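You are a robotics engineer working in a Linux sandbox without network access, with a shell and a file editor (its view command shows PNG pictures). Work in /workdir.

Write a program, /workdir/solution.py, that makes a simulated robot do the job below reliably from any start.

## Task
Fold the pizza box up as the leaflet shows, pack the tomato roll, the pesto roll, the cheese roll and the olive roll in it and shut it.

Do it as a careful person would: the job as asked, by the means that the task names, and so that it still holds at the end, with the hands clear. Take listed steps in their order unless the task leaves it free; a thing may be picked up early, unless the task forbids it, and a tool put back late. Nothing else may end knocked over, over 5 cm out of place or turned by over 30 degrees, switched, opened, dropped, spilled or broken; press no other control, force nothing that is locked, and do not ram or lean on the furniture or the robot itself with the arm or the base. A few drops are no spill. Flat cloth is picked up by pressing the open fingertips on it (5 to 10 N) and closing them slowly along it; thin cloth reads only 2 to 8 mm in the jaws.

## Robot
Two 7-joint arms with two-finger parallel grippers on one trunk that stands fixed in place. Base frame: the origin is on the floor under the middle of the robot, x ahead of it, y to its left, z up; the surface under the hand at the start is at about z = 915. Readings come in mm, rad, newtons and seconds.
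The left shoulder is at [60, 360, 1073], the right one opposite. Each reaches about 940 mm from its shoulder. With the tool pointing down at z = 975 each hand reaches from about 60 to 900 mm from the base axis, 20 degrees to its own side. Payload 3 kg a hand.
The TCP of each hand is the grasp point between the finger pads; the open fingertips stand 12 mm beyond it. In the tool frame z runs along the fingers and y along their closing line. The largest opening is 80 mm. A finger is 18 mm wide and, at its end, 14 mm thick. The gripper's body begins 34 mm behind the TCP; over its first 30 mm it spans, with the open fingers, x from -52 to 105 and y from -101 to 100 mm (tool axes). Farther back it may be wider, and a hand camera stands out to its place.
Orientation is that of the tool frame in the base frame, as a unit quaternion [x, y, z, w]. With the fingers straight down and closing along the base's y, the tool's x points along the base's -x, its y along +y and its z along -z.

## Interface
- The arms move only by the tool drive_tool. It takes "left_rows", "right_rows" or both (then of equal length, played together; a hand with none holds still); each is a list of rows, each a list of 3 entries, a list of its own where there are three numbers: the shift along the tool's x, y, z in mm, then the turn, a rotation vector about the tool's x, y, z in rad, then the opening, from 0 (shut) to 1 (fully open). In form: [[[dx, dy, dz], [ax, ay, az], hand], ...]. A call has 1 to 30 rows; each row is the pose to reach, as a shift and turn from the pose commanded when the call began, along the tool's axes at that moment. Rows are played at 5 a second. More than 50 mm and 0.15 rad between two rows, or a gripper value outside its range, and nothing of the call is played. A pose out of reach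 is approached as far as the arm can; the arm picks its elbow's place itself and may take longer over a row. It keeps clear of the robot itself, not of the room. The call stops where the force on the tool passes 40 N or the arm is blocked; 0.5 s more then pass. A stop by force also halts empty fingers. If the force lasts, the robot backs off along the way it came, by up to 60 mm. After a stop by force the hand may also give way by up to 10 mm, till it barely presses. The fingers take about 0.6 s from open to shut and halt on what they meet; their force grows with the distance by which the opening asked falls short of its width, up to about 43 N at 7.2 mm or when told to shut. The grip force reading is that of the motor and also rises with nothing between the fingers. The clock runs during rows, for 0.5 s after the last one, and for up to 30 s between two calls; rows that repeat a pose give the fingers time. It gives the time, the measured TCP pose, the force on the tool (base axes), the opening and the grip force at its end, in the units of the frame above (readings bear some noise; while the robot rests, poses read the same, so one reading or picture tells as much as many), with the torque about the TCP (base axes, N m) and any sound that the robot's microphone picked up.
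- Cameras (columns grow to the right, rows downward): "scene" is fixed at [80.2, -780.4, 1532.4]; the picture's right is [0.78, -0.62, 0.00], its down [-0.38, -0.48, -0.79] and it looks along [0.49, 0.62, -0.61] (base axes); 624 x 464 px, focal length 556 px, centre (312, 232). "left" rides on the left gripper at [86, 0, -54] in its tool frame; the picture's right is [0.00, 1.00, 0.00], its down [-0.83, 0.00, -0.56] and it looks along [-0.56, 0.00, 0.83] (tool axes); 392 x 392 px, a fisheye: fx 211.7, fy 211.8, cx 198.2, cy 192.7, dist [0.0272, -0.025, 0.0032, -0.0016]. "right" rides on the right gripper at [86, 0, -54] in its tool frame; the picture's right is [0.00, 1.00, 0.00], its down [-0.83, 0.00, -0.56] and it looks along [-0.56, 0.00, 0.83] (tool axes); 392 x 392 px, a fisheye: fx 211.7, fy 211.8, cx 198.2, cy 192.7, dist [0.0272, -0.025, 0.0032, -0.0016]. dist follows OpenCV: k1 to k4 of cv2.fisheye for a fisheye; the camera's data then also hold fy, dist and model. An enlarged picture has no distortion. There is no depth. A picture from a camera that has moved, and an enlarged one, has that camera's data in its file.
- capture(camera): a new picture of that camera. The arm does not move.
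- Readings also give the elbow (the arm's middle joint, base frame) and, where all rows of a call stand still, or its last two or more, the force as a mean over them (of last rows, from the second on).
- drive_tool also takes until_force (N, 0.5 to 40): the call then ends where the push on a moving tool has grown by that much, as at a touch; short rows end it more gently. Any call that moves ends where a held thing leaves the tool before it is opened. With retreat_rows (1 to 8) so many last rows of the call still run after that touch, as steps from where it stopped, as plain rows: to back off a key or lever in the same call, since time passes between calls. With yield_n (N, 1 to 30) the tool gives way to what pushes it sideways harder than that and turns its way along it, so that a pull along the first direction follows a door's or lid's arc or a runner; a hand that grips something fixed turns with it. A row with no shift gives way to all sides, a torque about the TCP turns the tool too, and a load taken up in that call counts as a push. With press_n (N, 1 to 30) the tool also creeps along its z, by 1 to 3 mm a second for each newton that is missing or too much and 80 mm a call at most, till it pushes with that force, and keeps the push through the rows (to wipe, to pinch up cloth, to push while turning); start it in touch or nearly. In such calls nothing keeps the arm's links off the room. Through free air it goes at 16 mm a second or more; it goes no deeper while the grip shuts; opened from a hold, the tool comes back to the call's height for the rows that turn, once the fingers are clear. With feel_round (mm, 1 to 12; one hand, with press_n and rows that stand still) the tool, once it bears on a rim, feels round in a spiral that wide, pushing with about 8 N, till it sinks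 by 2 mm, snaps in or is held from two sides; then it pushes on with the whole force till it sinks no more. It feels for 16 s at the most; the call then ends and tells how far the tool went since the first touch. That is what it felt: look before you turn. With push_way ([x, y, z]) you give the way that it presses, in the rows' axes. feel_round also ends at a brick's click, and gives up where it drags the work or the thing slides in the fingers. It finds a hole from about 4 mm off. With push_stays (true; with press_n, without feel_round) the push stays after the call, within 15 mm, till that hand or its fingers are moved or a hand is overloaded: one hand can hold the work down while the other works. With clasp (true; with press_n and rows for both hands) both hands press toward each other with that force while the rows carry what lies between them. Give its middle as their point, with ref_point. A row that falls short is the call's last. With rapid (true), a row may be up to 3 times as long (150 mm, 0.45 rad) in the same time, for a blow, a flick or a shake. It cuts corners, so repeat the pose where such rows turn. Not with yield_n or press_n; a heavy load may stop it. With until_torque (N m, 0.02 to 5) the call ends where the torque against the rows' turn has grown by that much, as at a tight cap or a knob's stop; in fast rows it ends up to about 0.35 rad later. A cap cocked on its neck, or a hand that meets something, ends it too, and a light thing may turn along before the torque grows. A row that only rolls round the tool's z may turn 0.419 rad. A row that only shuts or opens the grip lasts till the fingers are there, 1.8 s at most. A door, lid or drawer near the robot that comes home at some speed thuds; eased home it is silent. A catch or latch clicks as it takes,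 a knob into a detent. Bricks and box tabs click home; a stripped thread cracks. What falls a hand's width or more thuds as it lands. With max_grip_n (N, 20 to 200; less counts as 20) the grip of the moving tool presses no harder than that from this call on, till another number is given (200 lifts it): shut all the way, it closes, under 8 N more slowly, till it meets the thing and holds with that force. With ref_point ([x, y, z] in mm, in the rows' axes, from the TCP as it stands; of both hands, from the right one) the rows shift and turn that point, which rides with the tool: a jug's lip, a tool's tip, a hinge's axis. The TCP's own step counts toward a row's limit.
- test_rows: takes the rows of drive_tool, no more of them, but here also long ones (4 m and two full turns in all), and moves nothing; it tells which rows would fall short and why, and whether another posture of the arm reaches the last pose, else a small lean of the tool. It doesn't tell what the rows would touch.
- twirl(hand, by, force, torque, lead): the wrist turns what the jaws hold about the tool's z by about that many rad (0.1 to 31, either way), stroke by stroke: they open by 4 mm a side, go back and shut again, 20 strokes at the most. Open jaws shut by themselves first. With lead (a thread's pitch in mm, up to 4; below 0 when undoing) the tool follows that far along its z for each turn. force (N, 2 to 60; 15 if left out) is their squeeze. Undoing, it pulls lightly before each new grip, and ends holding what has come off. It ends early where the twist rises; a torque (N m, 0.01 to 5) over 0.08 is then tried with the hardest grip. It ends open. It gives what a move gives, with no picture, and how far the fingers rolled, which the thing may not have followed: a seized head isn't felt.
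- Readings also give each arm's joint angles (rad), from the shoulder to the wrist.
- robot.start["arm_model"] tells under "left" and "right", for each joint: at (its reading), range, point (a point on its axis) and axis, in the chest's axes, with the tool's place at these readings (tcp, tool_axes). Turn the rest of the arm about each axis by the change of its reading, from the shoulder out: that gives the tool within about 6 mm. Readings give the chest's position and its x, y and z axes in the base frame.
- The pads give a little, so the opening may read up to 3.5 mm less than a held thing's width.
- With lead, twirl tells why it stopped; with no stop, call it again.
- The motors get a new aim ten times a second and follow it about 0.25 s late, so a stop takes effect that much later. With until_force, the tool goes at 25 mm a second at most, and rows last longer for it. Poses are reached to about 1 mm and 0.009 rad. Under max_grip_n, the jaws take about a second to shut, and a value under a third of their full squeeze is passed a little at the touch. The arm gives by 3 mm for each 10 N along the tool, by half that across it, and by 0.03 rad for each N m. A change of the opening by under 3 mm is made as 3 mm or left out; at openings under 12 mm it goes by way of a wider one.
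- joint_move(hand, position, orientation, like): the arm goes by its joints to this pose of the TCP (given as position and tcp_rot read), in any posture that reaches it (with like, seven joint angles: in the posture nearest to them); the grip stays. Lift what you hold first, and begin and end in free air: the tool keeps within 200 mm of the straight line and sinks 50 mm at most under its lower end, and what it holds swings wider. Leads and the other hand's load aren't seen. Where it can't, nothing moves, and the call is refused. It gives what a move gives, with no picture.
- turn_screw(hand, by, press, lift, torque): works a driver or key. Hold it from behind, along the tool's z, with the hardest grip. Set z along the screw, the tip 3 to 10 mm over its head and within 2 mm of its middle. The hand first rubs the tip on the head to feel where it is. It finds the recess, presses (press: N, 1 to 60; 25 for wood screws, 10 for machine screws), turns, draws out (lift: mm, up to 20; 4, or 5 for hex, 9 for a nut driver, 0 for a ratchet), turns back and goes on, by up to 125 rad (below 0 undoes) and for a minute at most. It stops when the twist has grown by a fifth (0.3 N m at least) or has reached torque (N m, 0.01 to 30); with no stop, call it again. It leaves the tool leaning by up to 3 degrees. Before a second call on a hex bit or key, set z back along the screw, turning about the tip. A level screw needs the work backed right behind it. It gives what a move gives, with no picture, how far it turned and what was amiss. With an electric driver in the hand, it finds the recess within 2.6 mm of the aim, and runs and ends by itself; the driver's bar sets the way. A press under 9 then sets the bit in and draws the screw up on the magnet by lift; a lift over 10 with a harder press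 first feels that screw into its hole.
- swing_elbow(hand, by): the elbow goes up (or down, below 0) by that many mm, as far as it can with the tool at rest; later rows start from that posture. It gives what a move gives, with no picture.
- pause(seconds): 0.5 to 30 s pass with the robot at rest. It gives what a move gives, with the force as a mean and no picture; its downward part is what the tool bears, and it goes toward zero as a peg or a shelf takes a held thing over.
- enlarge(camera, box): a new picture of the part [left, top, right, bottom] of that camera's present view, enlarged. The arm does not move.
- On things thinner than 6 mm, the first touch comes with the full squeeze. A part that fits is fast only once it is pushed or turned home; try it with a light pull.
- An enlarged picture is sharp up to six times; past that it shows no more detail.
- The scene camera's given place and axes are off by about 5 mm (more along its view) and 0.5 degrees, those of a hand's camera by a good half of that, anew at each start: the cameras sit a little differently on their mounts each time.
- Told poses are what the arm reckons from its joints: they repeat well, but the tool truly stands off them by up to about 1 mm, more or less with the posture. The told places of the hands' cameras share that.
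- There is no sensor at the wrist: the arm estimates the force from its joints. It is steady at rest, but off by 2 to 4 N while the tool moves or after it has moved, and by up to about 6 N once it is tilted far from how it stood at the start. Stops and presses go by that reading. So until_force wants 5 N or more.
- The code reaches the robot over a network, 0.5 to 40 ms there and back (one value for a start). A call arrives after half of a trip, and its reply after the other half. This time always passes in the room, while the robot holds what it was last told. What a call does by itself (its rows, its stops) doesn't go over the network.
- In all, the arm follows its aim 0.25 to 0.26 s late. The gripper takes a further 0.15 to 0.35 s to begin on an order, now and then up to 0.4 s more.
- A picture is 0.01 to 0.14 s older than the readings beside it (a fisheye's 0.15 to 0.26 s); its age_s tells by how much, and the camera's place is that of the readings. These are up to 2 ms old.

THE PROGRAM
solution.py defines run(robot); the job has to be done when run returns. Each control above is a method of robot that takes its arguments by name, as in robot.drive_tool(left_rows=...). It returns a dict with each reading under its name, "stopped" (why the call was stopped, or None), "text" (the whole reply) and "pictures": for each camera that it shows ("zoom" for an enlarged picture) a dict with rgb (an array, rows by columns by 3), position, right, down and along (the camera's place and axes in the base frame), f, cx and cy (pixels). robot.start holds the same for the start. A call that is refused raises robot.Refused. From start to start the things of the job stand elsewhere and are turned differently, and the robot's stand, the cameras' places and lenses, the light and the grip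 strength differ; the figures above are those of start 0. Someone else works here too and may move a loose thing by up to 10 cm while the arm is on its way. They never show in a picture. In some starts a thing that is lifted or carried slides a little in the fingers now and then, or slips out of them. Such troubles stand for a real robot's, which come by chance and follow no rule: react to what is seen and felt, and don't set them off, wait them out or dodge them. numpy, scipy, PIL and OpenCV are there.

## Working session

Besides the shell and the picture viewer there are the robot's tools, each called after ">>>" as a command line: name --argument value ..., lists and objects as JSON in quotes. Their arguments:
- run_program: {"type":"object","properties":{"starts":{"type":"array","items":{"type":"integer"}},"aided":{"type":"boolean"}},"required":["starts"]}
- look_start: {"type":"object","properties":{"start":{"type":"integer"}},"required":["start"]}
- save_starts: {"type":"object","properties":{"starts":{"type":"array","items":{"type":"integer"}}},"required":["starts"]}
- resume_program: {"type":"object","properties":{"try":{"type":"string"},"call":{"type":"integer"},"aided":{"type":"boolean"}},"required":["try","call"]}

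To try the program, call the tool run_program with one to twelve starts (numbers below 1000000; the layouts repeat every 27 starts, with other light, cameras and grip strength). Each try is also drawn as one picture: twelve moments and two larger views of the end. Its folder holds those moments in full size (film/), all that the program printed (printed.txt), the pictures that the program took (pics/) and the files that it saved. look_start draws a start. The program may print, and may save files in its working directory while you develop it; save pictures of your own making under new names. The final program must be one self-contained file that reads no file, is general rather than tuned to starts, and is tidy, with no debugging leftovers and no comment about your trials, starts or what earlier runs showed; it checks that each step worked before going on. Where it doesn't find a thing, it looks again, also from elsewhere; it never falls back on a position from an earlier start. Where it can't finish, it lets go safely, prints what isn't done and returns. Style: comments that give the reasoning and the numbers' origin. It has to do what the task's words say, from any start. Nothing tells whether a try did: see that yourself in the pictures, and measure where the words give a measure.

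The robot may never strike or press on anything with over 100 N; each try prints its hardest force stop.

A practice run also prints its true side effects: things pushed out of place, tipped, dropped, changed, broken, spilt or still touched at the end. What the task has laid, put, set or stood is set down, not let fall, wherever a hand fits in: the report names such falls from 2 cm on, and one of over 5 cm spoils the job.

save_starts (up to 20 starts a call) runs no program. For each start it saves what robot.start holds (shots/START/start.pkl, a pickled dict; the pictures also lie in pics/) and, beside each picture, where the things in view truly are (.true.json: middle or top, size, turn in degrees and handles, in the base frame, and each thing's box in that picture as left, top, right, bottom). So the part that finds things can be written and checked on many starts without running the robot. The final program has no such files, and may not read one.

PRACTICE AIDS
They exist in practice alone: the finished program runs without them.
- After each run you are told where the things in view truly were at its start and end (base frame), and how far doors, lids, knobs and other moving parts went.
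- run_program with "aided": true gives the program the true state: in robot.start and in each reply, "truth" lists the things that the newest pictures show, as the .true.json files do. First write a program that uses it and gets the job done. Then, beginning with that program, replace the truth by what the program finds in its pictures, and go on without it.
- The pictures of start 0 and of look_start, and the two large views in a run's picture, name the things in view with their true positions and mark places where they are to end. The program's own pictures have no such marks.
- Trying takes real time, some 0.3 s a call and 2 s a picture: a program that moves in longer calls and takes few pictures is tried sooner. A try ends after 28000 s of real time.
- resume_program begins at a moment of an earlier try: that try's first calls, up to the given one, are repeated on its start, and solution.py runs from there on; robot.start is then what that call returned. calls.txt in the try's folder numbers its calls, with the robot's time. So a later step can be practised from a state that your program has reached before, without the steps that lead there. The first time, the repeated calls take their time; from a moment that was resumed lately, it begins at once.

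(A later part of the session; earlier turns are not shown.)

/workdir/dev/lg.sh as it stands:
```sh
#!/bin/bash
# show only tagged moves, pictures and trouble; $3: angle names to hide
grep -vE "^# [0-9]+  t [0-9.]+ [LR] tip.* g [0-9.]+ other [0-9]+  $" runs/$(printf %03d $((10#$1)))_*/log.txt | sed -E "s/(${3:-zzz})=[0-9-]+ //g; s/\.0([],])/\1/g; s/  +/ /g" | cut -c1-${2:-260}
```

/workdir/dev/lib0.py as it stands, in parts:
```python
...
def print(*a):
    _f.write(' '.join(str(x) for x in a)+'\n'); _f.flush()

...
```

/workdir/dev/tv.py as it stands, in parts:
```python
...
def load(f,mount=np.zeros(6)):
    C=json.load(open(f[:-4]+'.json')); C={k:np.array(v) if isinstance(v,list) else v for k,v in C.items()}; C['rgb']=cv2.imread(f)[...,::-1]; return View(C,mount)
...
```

View /workdir/start0/pics/000_scene.png

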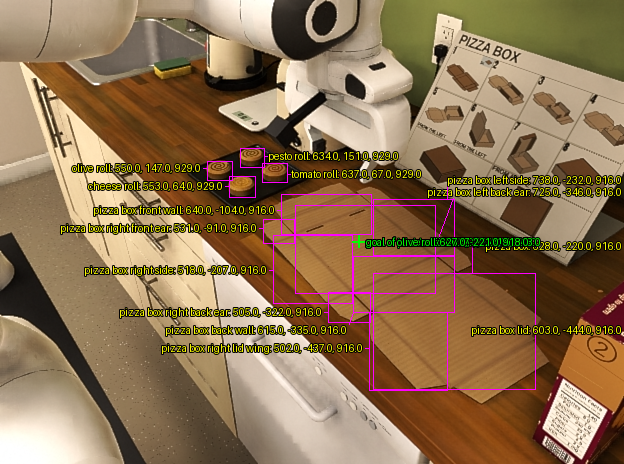

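```bash
cd /workdir && H='R_front_ear|L_front_ear|inner_wall|wall_top|front_wall|R_side|L_side'; for r in 32 34 35 41; do echo "== $r"; bash dev/lg.sh $r 200 "$H" | head -48; done
```

```text
== 32
# 1 L_back_ear=102 L_lid_wing=10 R_back_ear=101 | box [544, -227, 917] -180.0 tilt 0
# 5 tilt t 223.3 L tip [ -0.3 -91.4 21.2] err [-0.3 -0. 0.8] F [-1.1 0.3 0.1] w 9.0 g 43.0 R tip [ -0.6 321.1 139.9] err [-0.6 0.1 -1.2] F [ 0.1 0. -0.1] w 79.7 g 0.0 other 1 
# 6 lid=-1 L_lid_wing=10 | box [546, -126, 931] 180.0 tilt 8
# 8 under t 226.2 R tip [ -0.7 296. 17.2] err [-0.7 0.8 -0.4] F [-0. 5.6 0.5] w 80.0 g 1.5 other 5 
# 9 lid_flap=4 lid=-2 L_lid_wing=10 | box [546, -124, 928] 180.0 tilt 7
# 10 21 t 227.7 L tip [ -0.1 -88.9 20.7] err [-0.1 -0.5 0.7] F [-1.1 -1.4 -0.1] w 9.0 g 42.9 R tip [ -0.6 283.5 69.8] err [-0.6 -0.1 -1.2] F [-0.1 2.4 -0.5] w 79.7 g 0.2 other 2 
# 11 lid_flap=2 lid=11 L_lid_wing=10 | box [546, -127, 919] -180.0 tilt 0
# 12 45 t 229.1 R tip [ -0.1 228.6 157.2] err [-0.1 0.7 -0.6] F [ 0.1 1.4 -1.3] w 79.7 g 0.4 other 4 
# 13 lid_flap=2 lid=14 L_lid_wing=10 | box [546, -127, 919] -180.0 tilt 1
# 14 97 t 233.6 R tip [ -0.5 33.8 267.6] err [-0.5 1.8 1.2] F [ 1. 1.4 -2.3] w 79.7 g 0.1 other 2 
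# 15 lid_flap=2 lid=10 | box [546, -127, 918] -180.0 tilt 0
# 17 lid_flap=2 lid=1 L_lid_wing=10 | box [546, -127, 918] -180.0 tilt 0
# 20 pushed down t 242.7 R tip [-86.9 238.8 20.7] err [-0.3 -1.1 -0.4] F [1.1 0.9 1.9] w 79.7 g 0.5 other 2 
# 21 L_lid_wing=10 lid=-3 lid_flap=1 back_wall=13 | box [546, -127, 917] -180.0 tilt 0
# 22 hooked t 243.8 R tip [-69. 239.6 19.9] err [-0.4 -0.3 -1.1] F [-0.4 0.8 0. ] w 79.7 g 0.2 other 2 
# 23 L_lid_wing=10 lid=-3 lid_flap=1 back_wall=13 | box [546, -127, 917] -180.0 tilt 0
# 24 flat t 245.8 R tip [-68. 240.2 2.7] err [-0.6 0.2 2.1] F [-1.8 3.4 7.3] w 79.4 g 0.0 other 5 
# 25 L_lid_wing=38 lid_flap=1 | box [545, -126, 917] 180.0 tilt 0
# 26 86 t 247.7 R tip [-59. 241. 9.6] err [-0.8 1. 1.8] F [-5. 1.8 4.5] w 60.8 g 1.4 other 3 
# 27 L_lid_wing=74 lid_flap=1 | box [543, -127, 917] 179.0 tilt 0
# 28 folded t 253.3 R tip [-45.2 239.9 13.5] err [-2.5 -0. 3.1] F [-6.4 2.3 8.8] w 31.0 g 2.5 other 3 
# 29 L_lid_wing=115 lid_flap=1 back_wall=1 | box [540, -127, 918] 177.0 tilt 1
# 30 t 255.7 R tip [-54.9 239.6 17.5] err [0. 0. 0.] F [-0.2 0.6 2.3] w 74.2 g 0.5 other 1 stopped in row 6 (right hand): the force on the tool passed its limit at 40 N (the reading 
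# 31 L_lid_wing=66 lid_flap=1 back_wall=1 | box [541, -127, 917] 178.0 tilt 1
# 32 L_lid_wing=66 lid_flap=1 back_wall=1 | box [541, -127, 917] 178.0 tilt 1
# 33 L_lid_wing=66 lid_flap=1 back_wall=1 | box [541, -127, 917] 178.0 tilt 1
== 34
# 1 L_lid_wing=91 L_back_ear=102 back_wall=1 lid=-1 | box [546, -127, 917] -180.0 tilt 1
# 3 pushed down t 265.2 R tip [ 86.7 241.1 21.5] err [0.1 1. 0.4] F [-0.9 -0.5 0.6] w 80.0 g 0.1 other 2 
# 4 R_lid_wing=1 lid=-3 lid_flap=1 | box [547, -124, 933] 180.0 tilt 9
# 5 hooked t 266.3 R tip [ 67.9 241.2 21.4] err [-0.7 1.2 0.3] F [-0.1 -0.6 -1.2] w 80.0 g 0.0 other 2 
# 7 R_lid_wing=1 lid=-1 lid_flap=1 | box [547, -126, 917] 180.0 tilt 0
# 8 flat t 269.1 R tip [ 66.7 242.4 5.3] err [-0.9 2.3 1.3] F [1.2 4.1 1.3] w 80.0 g 0.4 other 5 
# 9 press t 270.9 R tip [ 66.9 242.5 1.6] err [-0.6 2.5 -2.4] F [ 6.7 2.9 18.7] w 80.0 g 0.5 other 3 
# 10 R_lid_wing=32 lid_flap=1 | box [548, -125, 917] -180.0 tilt 0
# 11 fold t 277.5 R tip [ 41.2 242.1 9. ] err [-0.9 2. -3. ] F [11.8 3.6 24.9] w 29.1 g 0.1 other 6 
# 12 R_lid_wing=156 lid_flap=1 L_lid_wing=91 | box [548, -125, 917] -180.0 tilt 1
# 13 held t 281.1 R tip [ 41.1 242.1 9.1] err [-1. 2. -2.9] F [ 7. 2.9 21.8] w 29.4 g 0.1 other 5 
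# 14 R_lid_wing=156 lid_flap=1 L_lid_wing=91 | box [548, -125, 917] -180.0 tilt 0
# 15 back t 284.0 R tip [ 47.5 242.1 12.2] err [-2.4 2. -3.6] F [ 3.1 3.2 20.2] w 45.8 g 0.1 other 5 
# 16 R_lid_wing=116 lid_flap=1 L_lid_wing=91 | box [549, -125, 917] -179.0 tilt 0
# 18 R_lid_wing=90 lid=-1 back_wall=1 lid_flap=1 | box [548, -126, 917] -180.0 tilt 0
# 20 pushed down t 290.2 R tip [ -0.3 317. 21.3] err [-0.3 -0.7 0.3] F [ 0.6 -0.3 0.8] w 80.0 g 0.1 other 1 
# 21 lid_flap=1 lid=-3 L_lid_wing=91 R_lid_wing=90 | box [547, -124, 933] 180.0 tilt 10
# 22 hooked t 291.3 R tip [ 0.2 299.1 21.1] err [ 0.2 -0.6 0.1] F [-0. 1.9 -0.9] w 80.0 g 0.1 other 2 
# 24 lid_flap=1 lid=-1 R_lid_wing=90 L_lid_wing=91 | box [547, -127, 918] -180.0 tilt 0
# 25 flat t 294.3 R tip [ -0.6 298.7 5.3] err [-0.6 -0.1 1.3] F [0.3 5. 4.3] w 79.7 g 0.0 other 4 
# 26 press t 296.0 R tip [ -0.8 299.2 1.8] err [-0.7 0.6 -2.2] F [ 4.1 5. 18.8] w 80.0 g 0.2 other 4 
# 27 lid_flap=33 R_lid_wing=90 L_lid_wing=91 | box [548, -125, 917] -180.0 tilt 1
# 28 fold t 299.3 R tip [ -1.6 285.3 9.5] err [-1.5 0.3 -4.7] F [ 3.8 7.6 26.3] w 52.2 g 0.0 other 2 
# 29 lid_flap=101 R_lid_wing=90 L_lid_wing=91 | box [548, -126, 917] -180.0 tilt 1
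# 30 held t 302.9 R tip [ -1.8 285.3 10. ] err [-1.7 0.1 -4.2] F [ 4.1 6.4 22.5] w 52.2 g 0.1 other 2 
# 31 lid_flap=101 R_lid_wing=90 L_lid_wing=91 | box [548, -126, 917] -180.0 tilt 1
# 32 back t 305.8 R tip [ -2.6 295.4 3.2] err [-2.5 -1.5 -2.2] F [ 1.7 -0.4 19.6] w 74.2 g 0.1 other 4 
# 33 lid_flap=56 R_lid_wing=90 L_lid_wing=91 | box [548, -124, 917] -180.0 tilt 1
# 35 lid_flap=56 lid=-1 R_lid_wing=90 L_lid_wing=91 | box [548, -126, 917] -180.0 tilt 0
# 38 lid_flap=63 lid=-3 R_lid_wing=90 L_lid_wing=91 | box [549, -116, 933] 179.0 tilt 10
# 40 97 t 318.1 R tip [ 0.5 33.1 234. ] err [ 0.5 0.6 -0.2] F [ 1.2 -0.5 -1.2] w 80.0 g 0.1 other 2 
# 41 lid_flap=-7 lid=10 R_lid_wing=90 L_lid_wing=91 | box [547, -126, 917] 180.0 tilt 0
# 44 lid_flap=20 lid=21 R_lid_wing=90 | box [547, -127, 917] 180.0 tilt 0
# 47 stop t 328.1 L tip [ -0.8 -100.2 38.6] err [-0.8 -0.3 0.4] F [-1.8 -1.2 0.4] w 79.4 g 0.0 other 1 
# 49 lid_flap=81 lid=9 L_lid_wing=91 R_lid_wing=90 | box [547, -123, 936] 180.0 tilt 12
# 50 90 t 332.3 R tip [ -1.8 289.7 78. ] err [0. 0. 0.] F [-0.9 11.6 5.1] w 9.0 g 0.0 other 7 stopped in row 9 (right hand): the force on the tool passed its limit at 48 N (the reading 
# 51 lid_flap=85 lid=29 R_lid_wing=90 L_lid_wing=91 | box [551, -109, 937] 179.0 tilt 13
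# 52 lid_flap=85 lid=29 R_lid_wing=90 L_lid_wing=91 | box [551, -109, 937] 179.0 tilt 13
# 53 lid_flap=85 lid=29 R_lid_wing=90 L_lid_wing=91 R_back_ear=101 L_back_ear=101 | box [551, -109, 937] 179.0 tilt 13
== 35
# 1 lid_flap=56 lid=-1 R_lid_wing=90 L_lid_wing=91 | box [548, -126, 917] -180.0 tilt 0
# 5 lid_flap=98 lid=1 R_lid_wing=90 L_lid_wing=91 | box [547, -121, 938] 180.0 tilt 13
# 7 lid_flap=65 lid=3 R_lid_wing=90 L_lid_wing=91 | box [547, -127, 917] -180.0 tilt 0
# 8 60 t 316.6 R tip [ 0.4 203.5 171.2] err [ 0.4 -0.3 0.1] F [ 0.4 1.6 -2.3] w 80.0 g 0.1 other 3 
# 9 lid_flap=56 lid=7 R_lid_wing=90 L_lid_wing=91 | box [547, -127, 917] -180.0 tilt 0
# 10 97 t 320.8 R tip [ 1.2 71.2 198.1] err [1.2 0.4 0.1] F [ 0.1 1.8 -1.5] w 80.0 g 0.0 other 1 
# 11 lid_flap=56 lid=10 R_lid_wing=90 L_lid_wing=91 | box [547, -127, 917] -180.0 tilt 0
# 14 lid_flap=56 R_back_ear=101 L_back_ear=101 | box [547, -127, 917] -180.0 tilt 0
# 17 stop t 330.8 L tip [ -0.3 -99.9 38.8] err [-0.3 0. 0.6] F [-0.6 -0.9 0.1] w 79.4 g 0.0 other 2 
# 19 lid_flap=57 lid=-2 R_lid_wing=90 | box [548, -121, 945] 180.0 tilt 18
# 20 90 t 338.4 R tip [ -2. 241.1 95. ] err [0. 0. 0.] F [0.2 9.1 5.9] w 9.0 g 0.1 other 8 stopped in row 15 (right hand): the force on the tool passed its limit at 44 N (the readin 
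# 21 lid_flap=78 lid=35 R_lid_wing=90 L_lid_wing=91 | box [552, -79, 959] 180.0 tilt 28
# 22 lid_flap=78 lid=35 R_lid_wing=90 L_lid_wing=91 R_back_ear=100 | box [552, -79, 959] 180.0 tilt 28
# 23 lid_flap=78 lid=35 R_lid_wing=90 L_lid_wing=91 R_back_ear=100 | box [552, -79, 959] 180.0 tilt 28
== 41
# 1 lid_flap=56 R_back_ear=101 L_back_ear=101 | box [547, -127, 917] -180.0 tilt 0
# 5 stop t 334.5 L tip [ 0.6 -97.6 38.1] err [ 0.5 -0.1 -0.1] F [-1.1 -1.8 3.1] w 79.4 g 0.1 other 1 
# 7 80 t 342.4 R tip [ -0.1 137.3 196.9] err [-0.1 -0.5 0.6] F [ 1.3 2.5 -0.9] w 80.0 g 0.1 other 2 
# 8 lid_flap=54 lid=5 L_lid_wing=91 R_lid_wing=90 | box [546, -128, 917] 180.0 tilt 0
# 10 lid=9 L_lid_wing=91 R_lid_wing=90 back_wall=85 lid_flap=57 R_back_ear=101 | box [546, -128, 917] 180.0 tilt 0
# 11 prefold t 349.0 R tip [ 0.7 44.7 89.7] err [0.7 0.5 1.7] F [1.2 2.4 0.5] w 80.0 g 0.0 other 3 
# 12 lid=50 back_wall=91 L_lid_wing=91 R_lid_wing=90 R_back_ear=101 L_back_ear=101 | box [546, -127, 916] 180.0 tilt 0
# 14 lid=23 lid_flap=57 L_lid_wing=91 | box [546, -128, 916] 180.0 tilt 0
# 16 lid=26 back_wall=56 L_lid_wing=91 R_lid_wing=90 | box [546, -128, 916] 180.0 tilt 0
# 17 90 t 357.7 R tip [ 0.3 112.6 81.5] err [ 0.3 -0.8 0.9] F [ 1. 2.1 -0.9] w 80.0 g 0.0 other 3 
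# 18 back_wall=86 lid=32 L_back_ear=101 R_back_ear=101 L_lid_wing=91 R_lid_wing=90 | box [545, -128, 917] 180.0 tilt 0
# 19 35 t 360.0 R tip [ 0.4 61. 79. ] err [ 0.4 -0.3 1. ] F [ 1.3 2.3 -2.5] w 80.0 g 0.0 other 2 
# 20 lid=55 back_wall=91 L_back_ear=101 R_back_ear=101 L_lid_wing=91 lid_flap=56 | box [545, -129, 920] 180.0 tilt 2
# 21 17 t 362.1 R tip [ 0.3 58.4 53.6] err [0.3 0. 1.2] F [0.7 2.3 0.9] w 80.0 g 0.0 other 3 
# 22 back_wall=91 lid_flap=56 lid=71 L_back_ear=101 R_back_ear=101 L_lid_wing=91 | box [545, -128, 916] 180.0 tilt 0
# 23 back_wall=91 lid_flap=56 lid=71 R_back_ear=101 L_lid_wing=91 R_lid_wing=90 | box [545, -128, 916] 180.0 tilt 0
# 25 lid_flap=56 back_wall=91 lid=71 R_back_ear=101 L_lid_wing=90 R_lid_wing=90 | box [545, -126, 916] 180.0 tilt 0
# 26 tuck t 367.2 L tip [ -0.5 -82.6 79.2] err [-0.6 -2.1 0.5] F [-0.4 -5.6 1.8] w 79.7 g 0.1 other 5 
# 27 lid_flap=96 back_wall=86 lid=76 R_back_ear=95 L_lid_wing=90 R_lid_wing=90 | box [546, -126, 916] 179.0 tilt 0
# 28 lid_flap=96 back_wall=86 lid=76 R_back_ear=95 L_lid_wing=90 R_lid_wing=90 | box [546, -126, 916] 179.0 tilt 0
# 29 down t 369.4 L tip [ 0. -86.3 60.5] err [-0.1 -1.2 0.5] F [-1.1 -2.8 2.8] w 79.4 g 0.1 R tip [ 0.4 57.2 49.8] err [0.4 0.9 1.4] F [0.2 3.9 1.5] w 80.0 g 0.0 other 4 
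# 30 lid_flap=94 back_wall=87 lid=82 R_back_ear=91 L_lid_wing=90 R_lid_wing=90 | box [546, -126, 916] 179.0 tilt 0
# 31 lid_flap=94 back_wall=87 lid=82 R_back_ear=91 L_lid_wing=90 R_lid_wing=90 | box [546, -126, 916] 179.0 tilt 0
# 32 off t 370.9 L tip [ 0.3 -105.3 61.8] err [ 0.2 -0.2 -0.2] F [-2. 2.3 -0.1] w 79.4 g 0.0 other 1 
# 33 lid_flap=91 back_wall=87 lid=82 R_back_ear=91 L_lid_wing=90 R_lid_wing=90 | box [546, -124, 916] 179.0 tilt 0
# 34 lid_flap=91 back_wall=87 lid=82 R_back_ear=91 L_lid_wing=90 R_lid_wing=90 | box [546, -124, 916] 179.0 tilt 0
# 36 home t 375.4 L tip [ 0.1 -67. 52.6] err [0.1 0.1 1.9] F [-0.4 1.7 7. ] w 79.4 g 0.0 other 1 
# 37 lid_flap=85 back_wall=88 lid=95 R_back_ear=90 L_lid_wing=90 R_lid_wing=90 | box [546, -124, 916] 179.0 tilt 0
# 38 lid_flap=85 back_wall=88 lid=95 R_back_ear=90 L_lid_wing=90 R_lid_wing=90 | box [546, -124, 916] 179.0 tilt 0
# 40 lid_flap=85 lid=95 back_wall=88 R_back_ear=90 R_lid_wing=90 | box [546, -124, 916] 179.0 tilt 0
# 41 lid_flap=85 lid=95 back_wall=88 R_back_ear=90 R_lid_wing=90 | box [546, -124, 916] 179.0 tilt 0
```

```bash
cd /workdir && cat > /tmp/r.py <<'E'
import json,numpy as np
for n in range(14):
    T={}
    for c in('scene','left','right'):
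        for t in json.load(open(f'shots/{n}/pics/000_{c}.true.json'))['things']: T[t['name']]=t
    if n==0: print([ (k,v.get('centre'),v.get('size')) for k,v in T.items() if 'pizza' not in k])
    R={k[:3]:np.array(v['centre'][:2]) for k,v in T.items() if k.endswith(' roll') and 'goal' not in k}
    b=T['pizza box']
    tin=[v for k,v in T.items() if 'tin' in k or 'tray' in k]
    print(n,'box',b['centre'][:2],b['yaw'],'tin',tin and (tin[0]['centre'][:2],tin[0]['yaw']),' '.join(f"{k} {p} L{np.hypot(*(p-[60,360])):.0f} R{np.hypot(*(p-[60,-360])):.0f}" for k,p in R.items()))
E
python3 /tmp/r.py; head -c 1500 runs/043_start0/calls.txt; ls runs/044_start8 runs/044_start8/pics | head -40
```

```text
[('tomato roll', [637.0, 67.0, 929.0], [52.0, 52.0, 20.0]), ('pesto roll', [634.0, 151.0, 929.0], [52.0, 52.0, 20.0]), ('cheese roll', [553.0, 64.0, 929.0], [52.0, 52.0, 20.0]), ('olive roll', [550.0, 147.0, 929.0], [52.0, 52.0, 20.0]), ('kitchen scale tare button', [726.0, 277.0, 934.0], None)]
0 box [628.0, -220.0] 174.0 tin [] tom [637.  67.] L647 R718 pes [634. 151.] L611 R769 che [553.  64.] L575 R650 oli [550. 147.] L534 R705
1 box [725.0, -241.0] -167.0 tin ([728.0, 168.0], -95.0) tom [766. 122.] L745 R855 pes [774. 206.] L730 R911 che [682. 130.] L663 R792 oli [690. 213.] L647 R852
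2 box [720.0, -190.0] 178.0 tin ([726.0, 170.0], -89.0) tom [769. 129.] L746 R861 pes [767. 213.] L722 R910 che [685. 127.] L667 R792 oli [683. 211.] L641 R845
3 box [621.0, -218.0] -170.0 tin ([509.0, 135.0], 70.0) tom [484. 189.] L457 R694 pes [455. 110.] L467 R614 che [563. 160.] L541 R723 oli [534.  81.] L550 R647
4 box [625.0, -111.0] -178.0 tin ([585.0, 222.0], -91.0) tom [627. 179.] L595 R782 pes [628. 263.] L576 R843 che [543. 180.] L515 R724 oli [544. 264.] L493 R790
5 box [701.0, -186.0] 176.0 tin ([681.0, 188.0], 90.0) tom [639. 230.] L593 R827 pes [640. 146.] L618 R770 che [723. 230.] L676 R888 oli [724. 146.] L698 R835
6 box [534.0, -223.0] 176.0 tin [] tom [368. 130.] L384 R579 pes [452. 131.] L454 R628 che [368. 214.] L341 R651 oli [452. 215.] L418 R696
7 box [715.0, -87.0] 150.0 tin ([710.0, 223.0], 92.0) tom [666. 263.] L614 R869 pes [670. 179.] L636 R814 che [750. 267.] L696 R932 oli [754. 183.] L716 R881
8 box [728.0, -338.0] -165.0 tin ([706.0, 16.0], -95.0) tom [745. -30.] L788 R760 pes [752.  54.] L757 R806 che [661. -23.] L713 R689 oli [668.  61.] L678 R740
9 box [701.0, -257.0] 153.0 tin ([668.0, 67.0], 12.0) tom [700. 117.] L685 R798 pes [618.  99.] L616 R723 che [718.  35.] L734 R767 oli [635.  17.] L670 R688
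10 box [630.0, -208.0] 163.0 tin ([652.0, 165.0], -173.0) tom [615. 119.] L605 R733 pes [698. 128.] L679 R803 che [605. 202.] L567 R783 oli [689. 212.] L646 R850
11 box [604.0, -180.0] -166.0 tin ([559.0, 253.0], -109.0) tom [585. 199.] L549 R767 pes [613. 279.] L559 R845 che [506. 227.] L465 R737 oli [533. 306.] L476 R817
12 box [674.0, -289.0] 157.0 tin [] tom [664.  23.] L692 R715 pes [748.  27.] L764 R789 che [660. 107.] L651 R760 oli [744. 111.] L728 R830
13 box [720.0, -223.0] 165.0 tin ([706.0, 152.0], -88.0) tom [749. 112.] L732 R835 pes [746. 196.] L705 R883 che [666. 108.] L656 R766 oli [662. 192.] L625 R817
1 5.9 s drive_tool
2 7.1 s drive_tool
3 8.4 s drive_tool
4 11.9 s drive_tool
5 13.0 s drive_tool
6 13.0 s capture
7 19.8 s drive_tool
8 20.9 s drive_tool
9 22.3 s drive_tool
10 24.3 s drive_tool
11 26.1 s drive_tool
12 30.6 s drive_tool
13 30.6 s enlarge
14 33.7 s drive_tool
15 35.2 s drive_tool
16 35.2 s enlarge
17 36.8 s drive_tool
18 38.9 s drive_tool
19 45.4 s drive_tool
20 46.1 s drive_tool
21 46.1 s enlarge
22 48.5 s drive_tool
23 48.5 s enlarge
24 52.0 s drive_tool
25 58.5 s drive_tool
26 59.3 s drive_tool
27 59.3 s enlarge
28 61.8 s drive_tool
29 64.3 s drive_tool
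30 70.8 s drive_tool
31 71.6 s drive_tool
32 71.6 s enlarge
33 74.1 s drive_tool
34 76.4 s drive_tool
35 77.9 s drive_tool
36 81.8 s drive_tool
37 83.0 s drive_tool
38 85.7 s drive_tool
39 92.2 s drive_tool
40 92.9 s drive_tool
41 92.9 s enlarge
42 95.6 s drive_tool
43 97.0 s drive_tool
44 99.0 s drive_tool
45 102.1 s drive_tool
46 104.7 s drive_tool
47 105.8 s drive_tool
48 107.7 s drive_tool
49 108.9 s drive_tool
50 109.0 s enlarge
51 110.9 s drive_tool
52 117.4 s drive_tool
53 118.1 s drive_tool
54 118.1 s enlarge
55 120.8 s drive_tool
56 123.4 s drive_tool
57 124.5 s drive_tool
58 126.0 s drive_tool
59 127.5 s drive_tool
60 129.2 s drive_tool
61 134.2 s drive_tool
62 134.2 s enlarge
63 137.2 s drive_tool
64 137.2 s enlarge
65 138.0 s drive_tool
66 139.9 s drive_tool
67 141.4 s drive_tool
68 143.2 s drive_tool
69 143.2 s enlarge
70 143.2 s capture
71 146.1 s drive_tool
72 148.6 s drive_tool
73 148.6 s capruns/044_start8:
calls.txt
film
film.png
joints.txt
log.txt
pics
printed.txt
solution.py

runs/044_start8/pics:
000_left.json
000_left.png
000_right.json
000_right.png
000_scene.json
000_scene.png
002_scene.json
002_scene.png
003_left.json
003_left.png
004_right.json
004_right.png
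```

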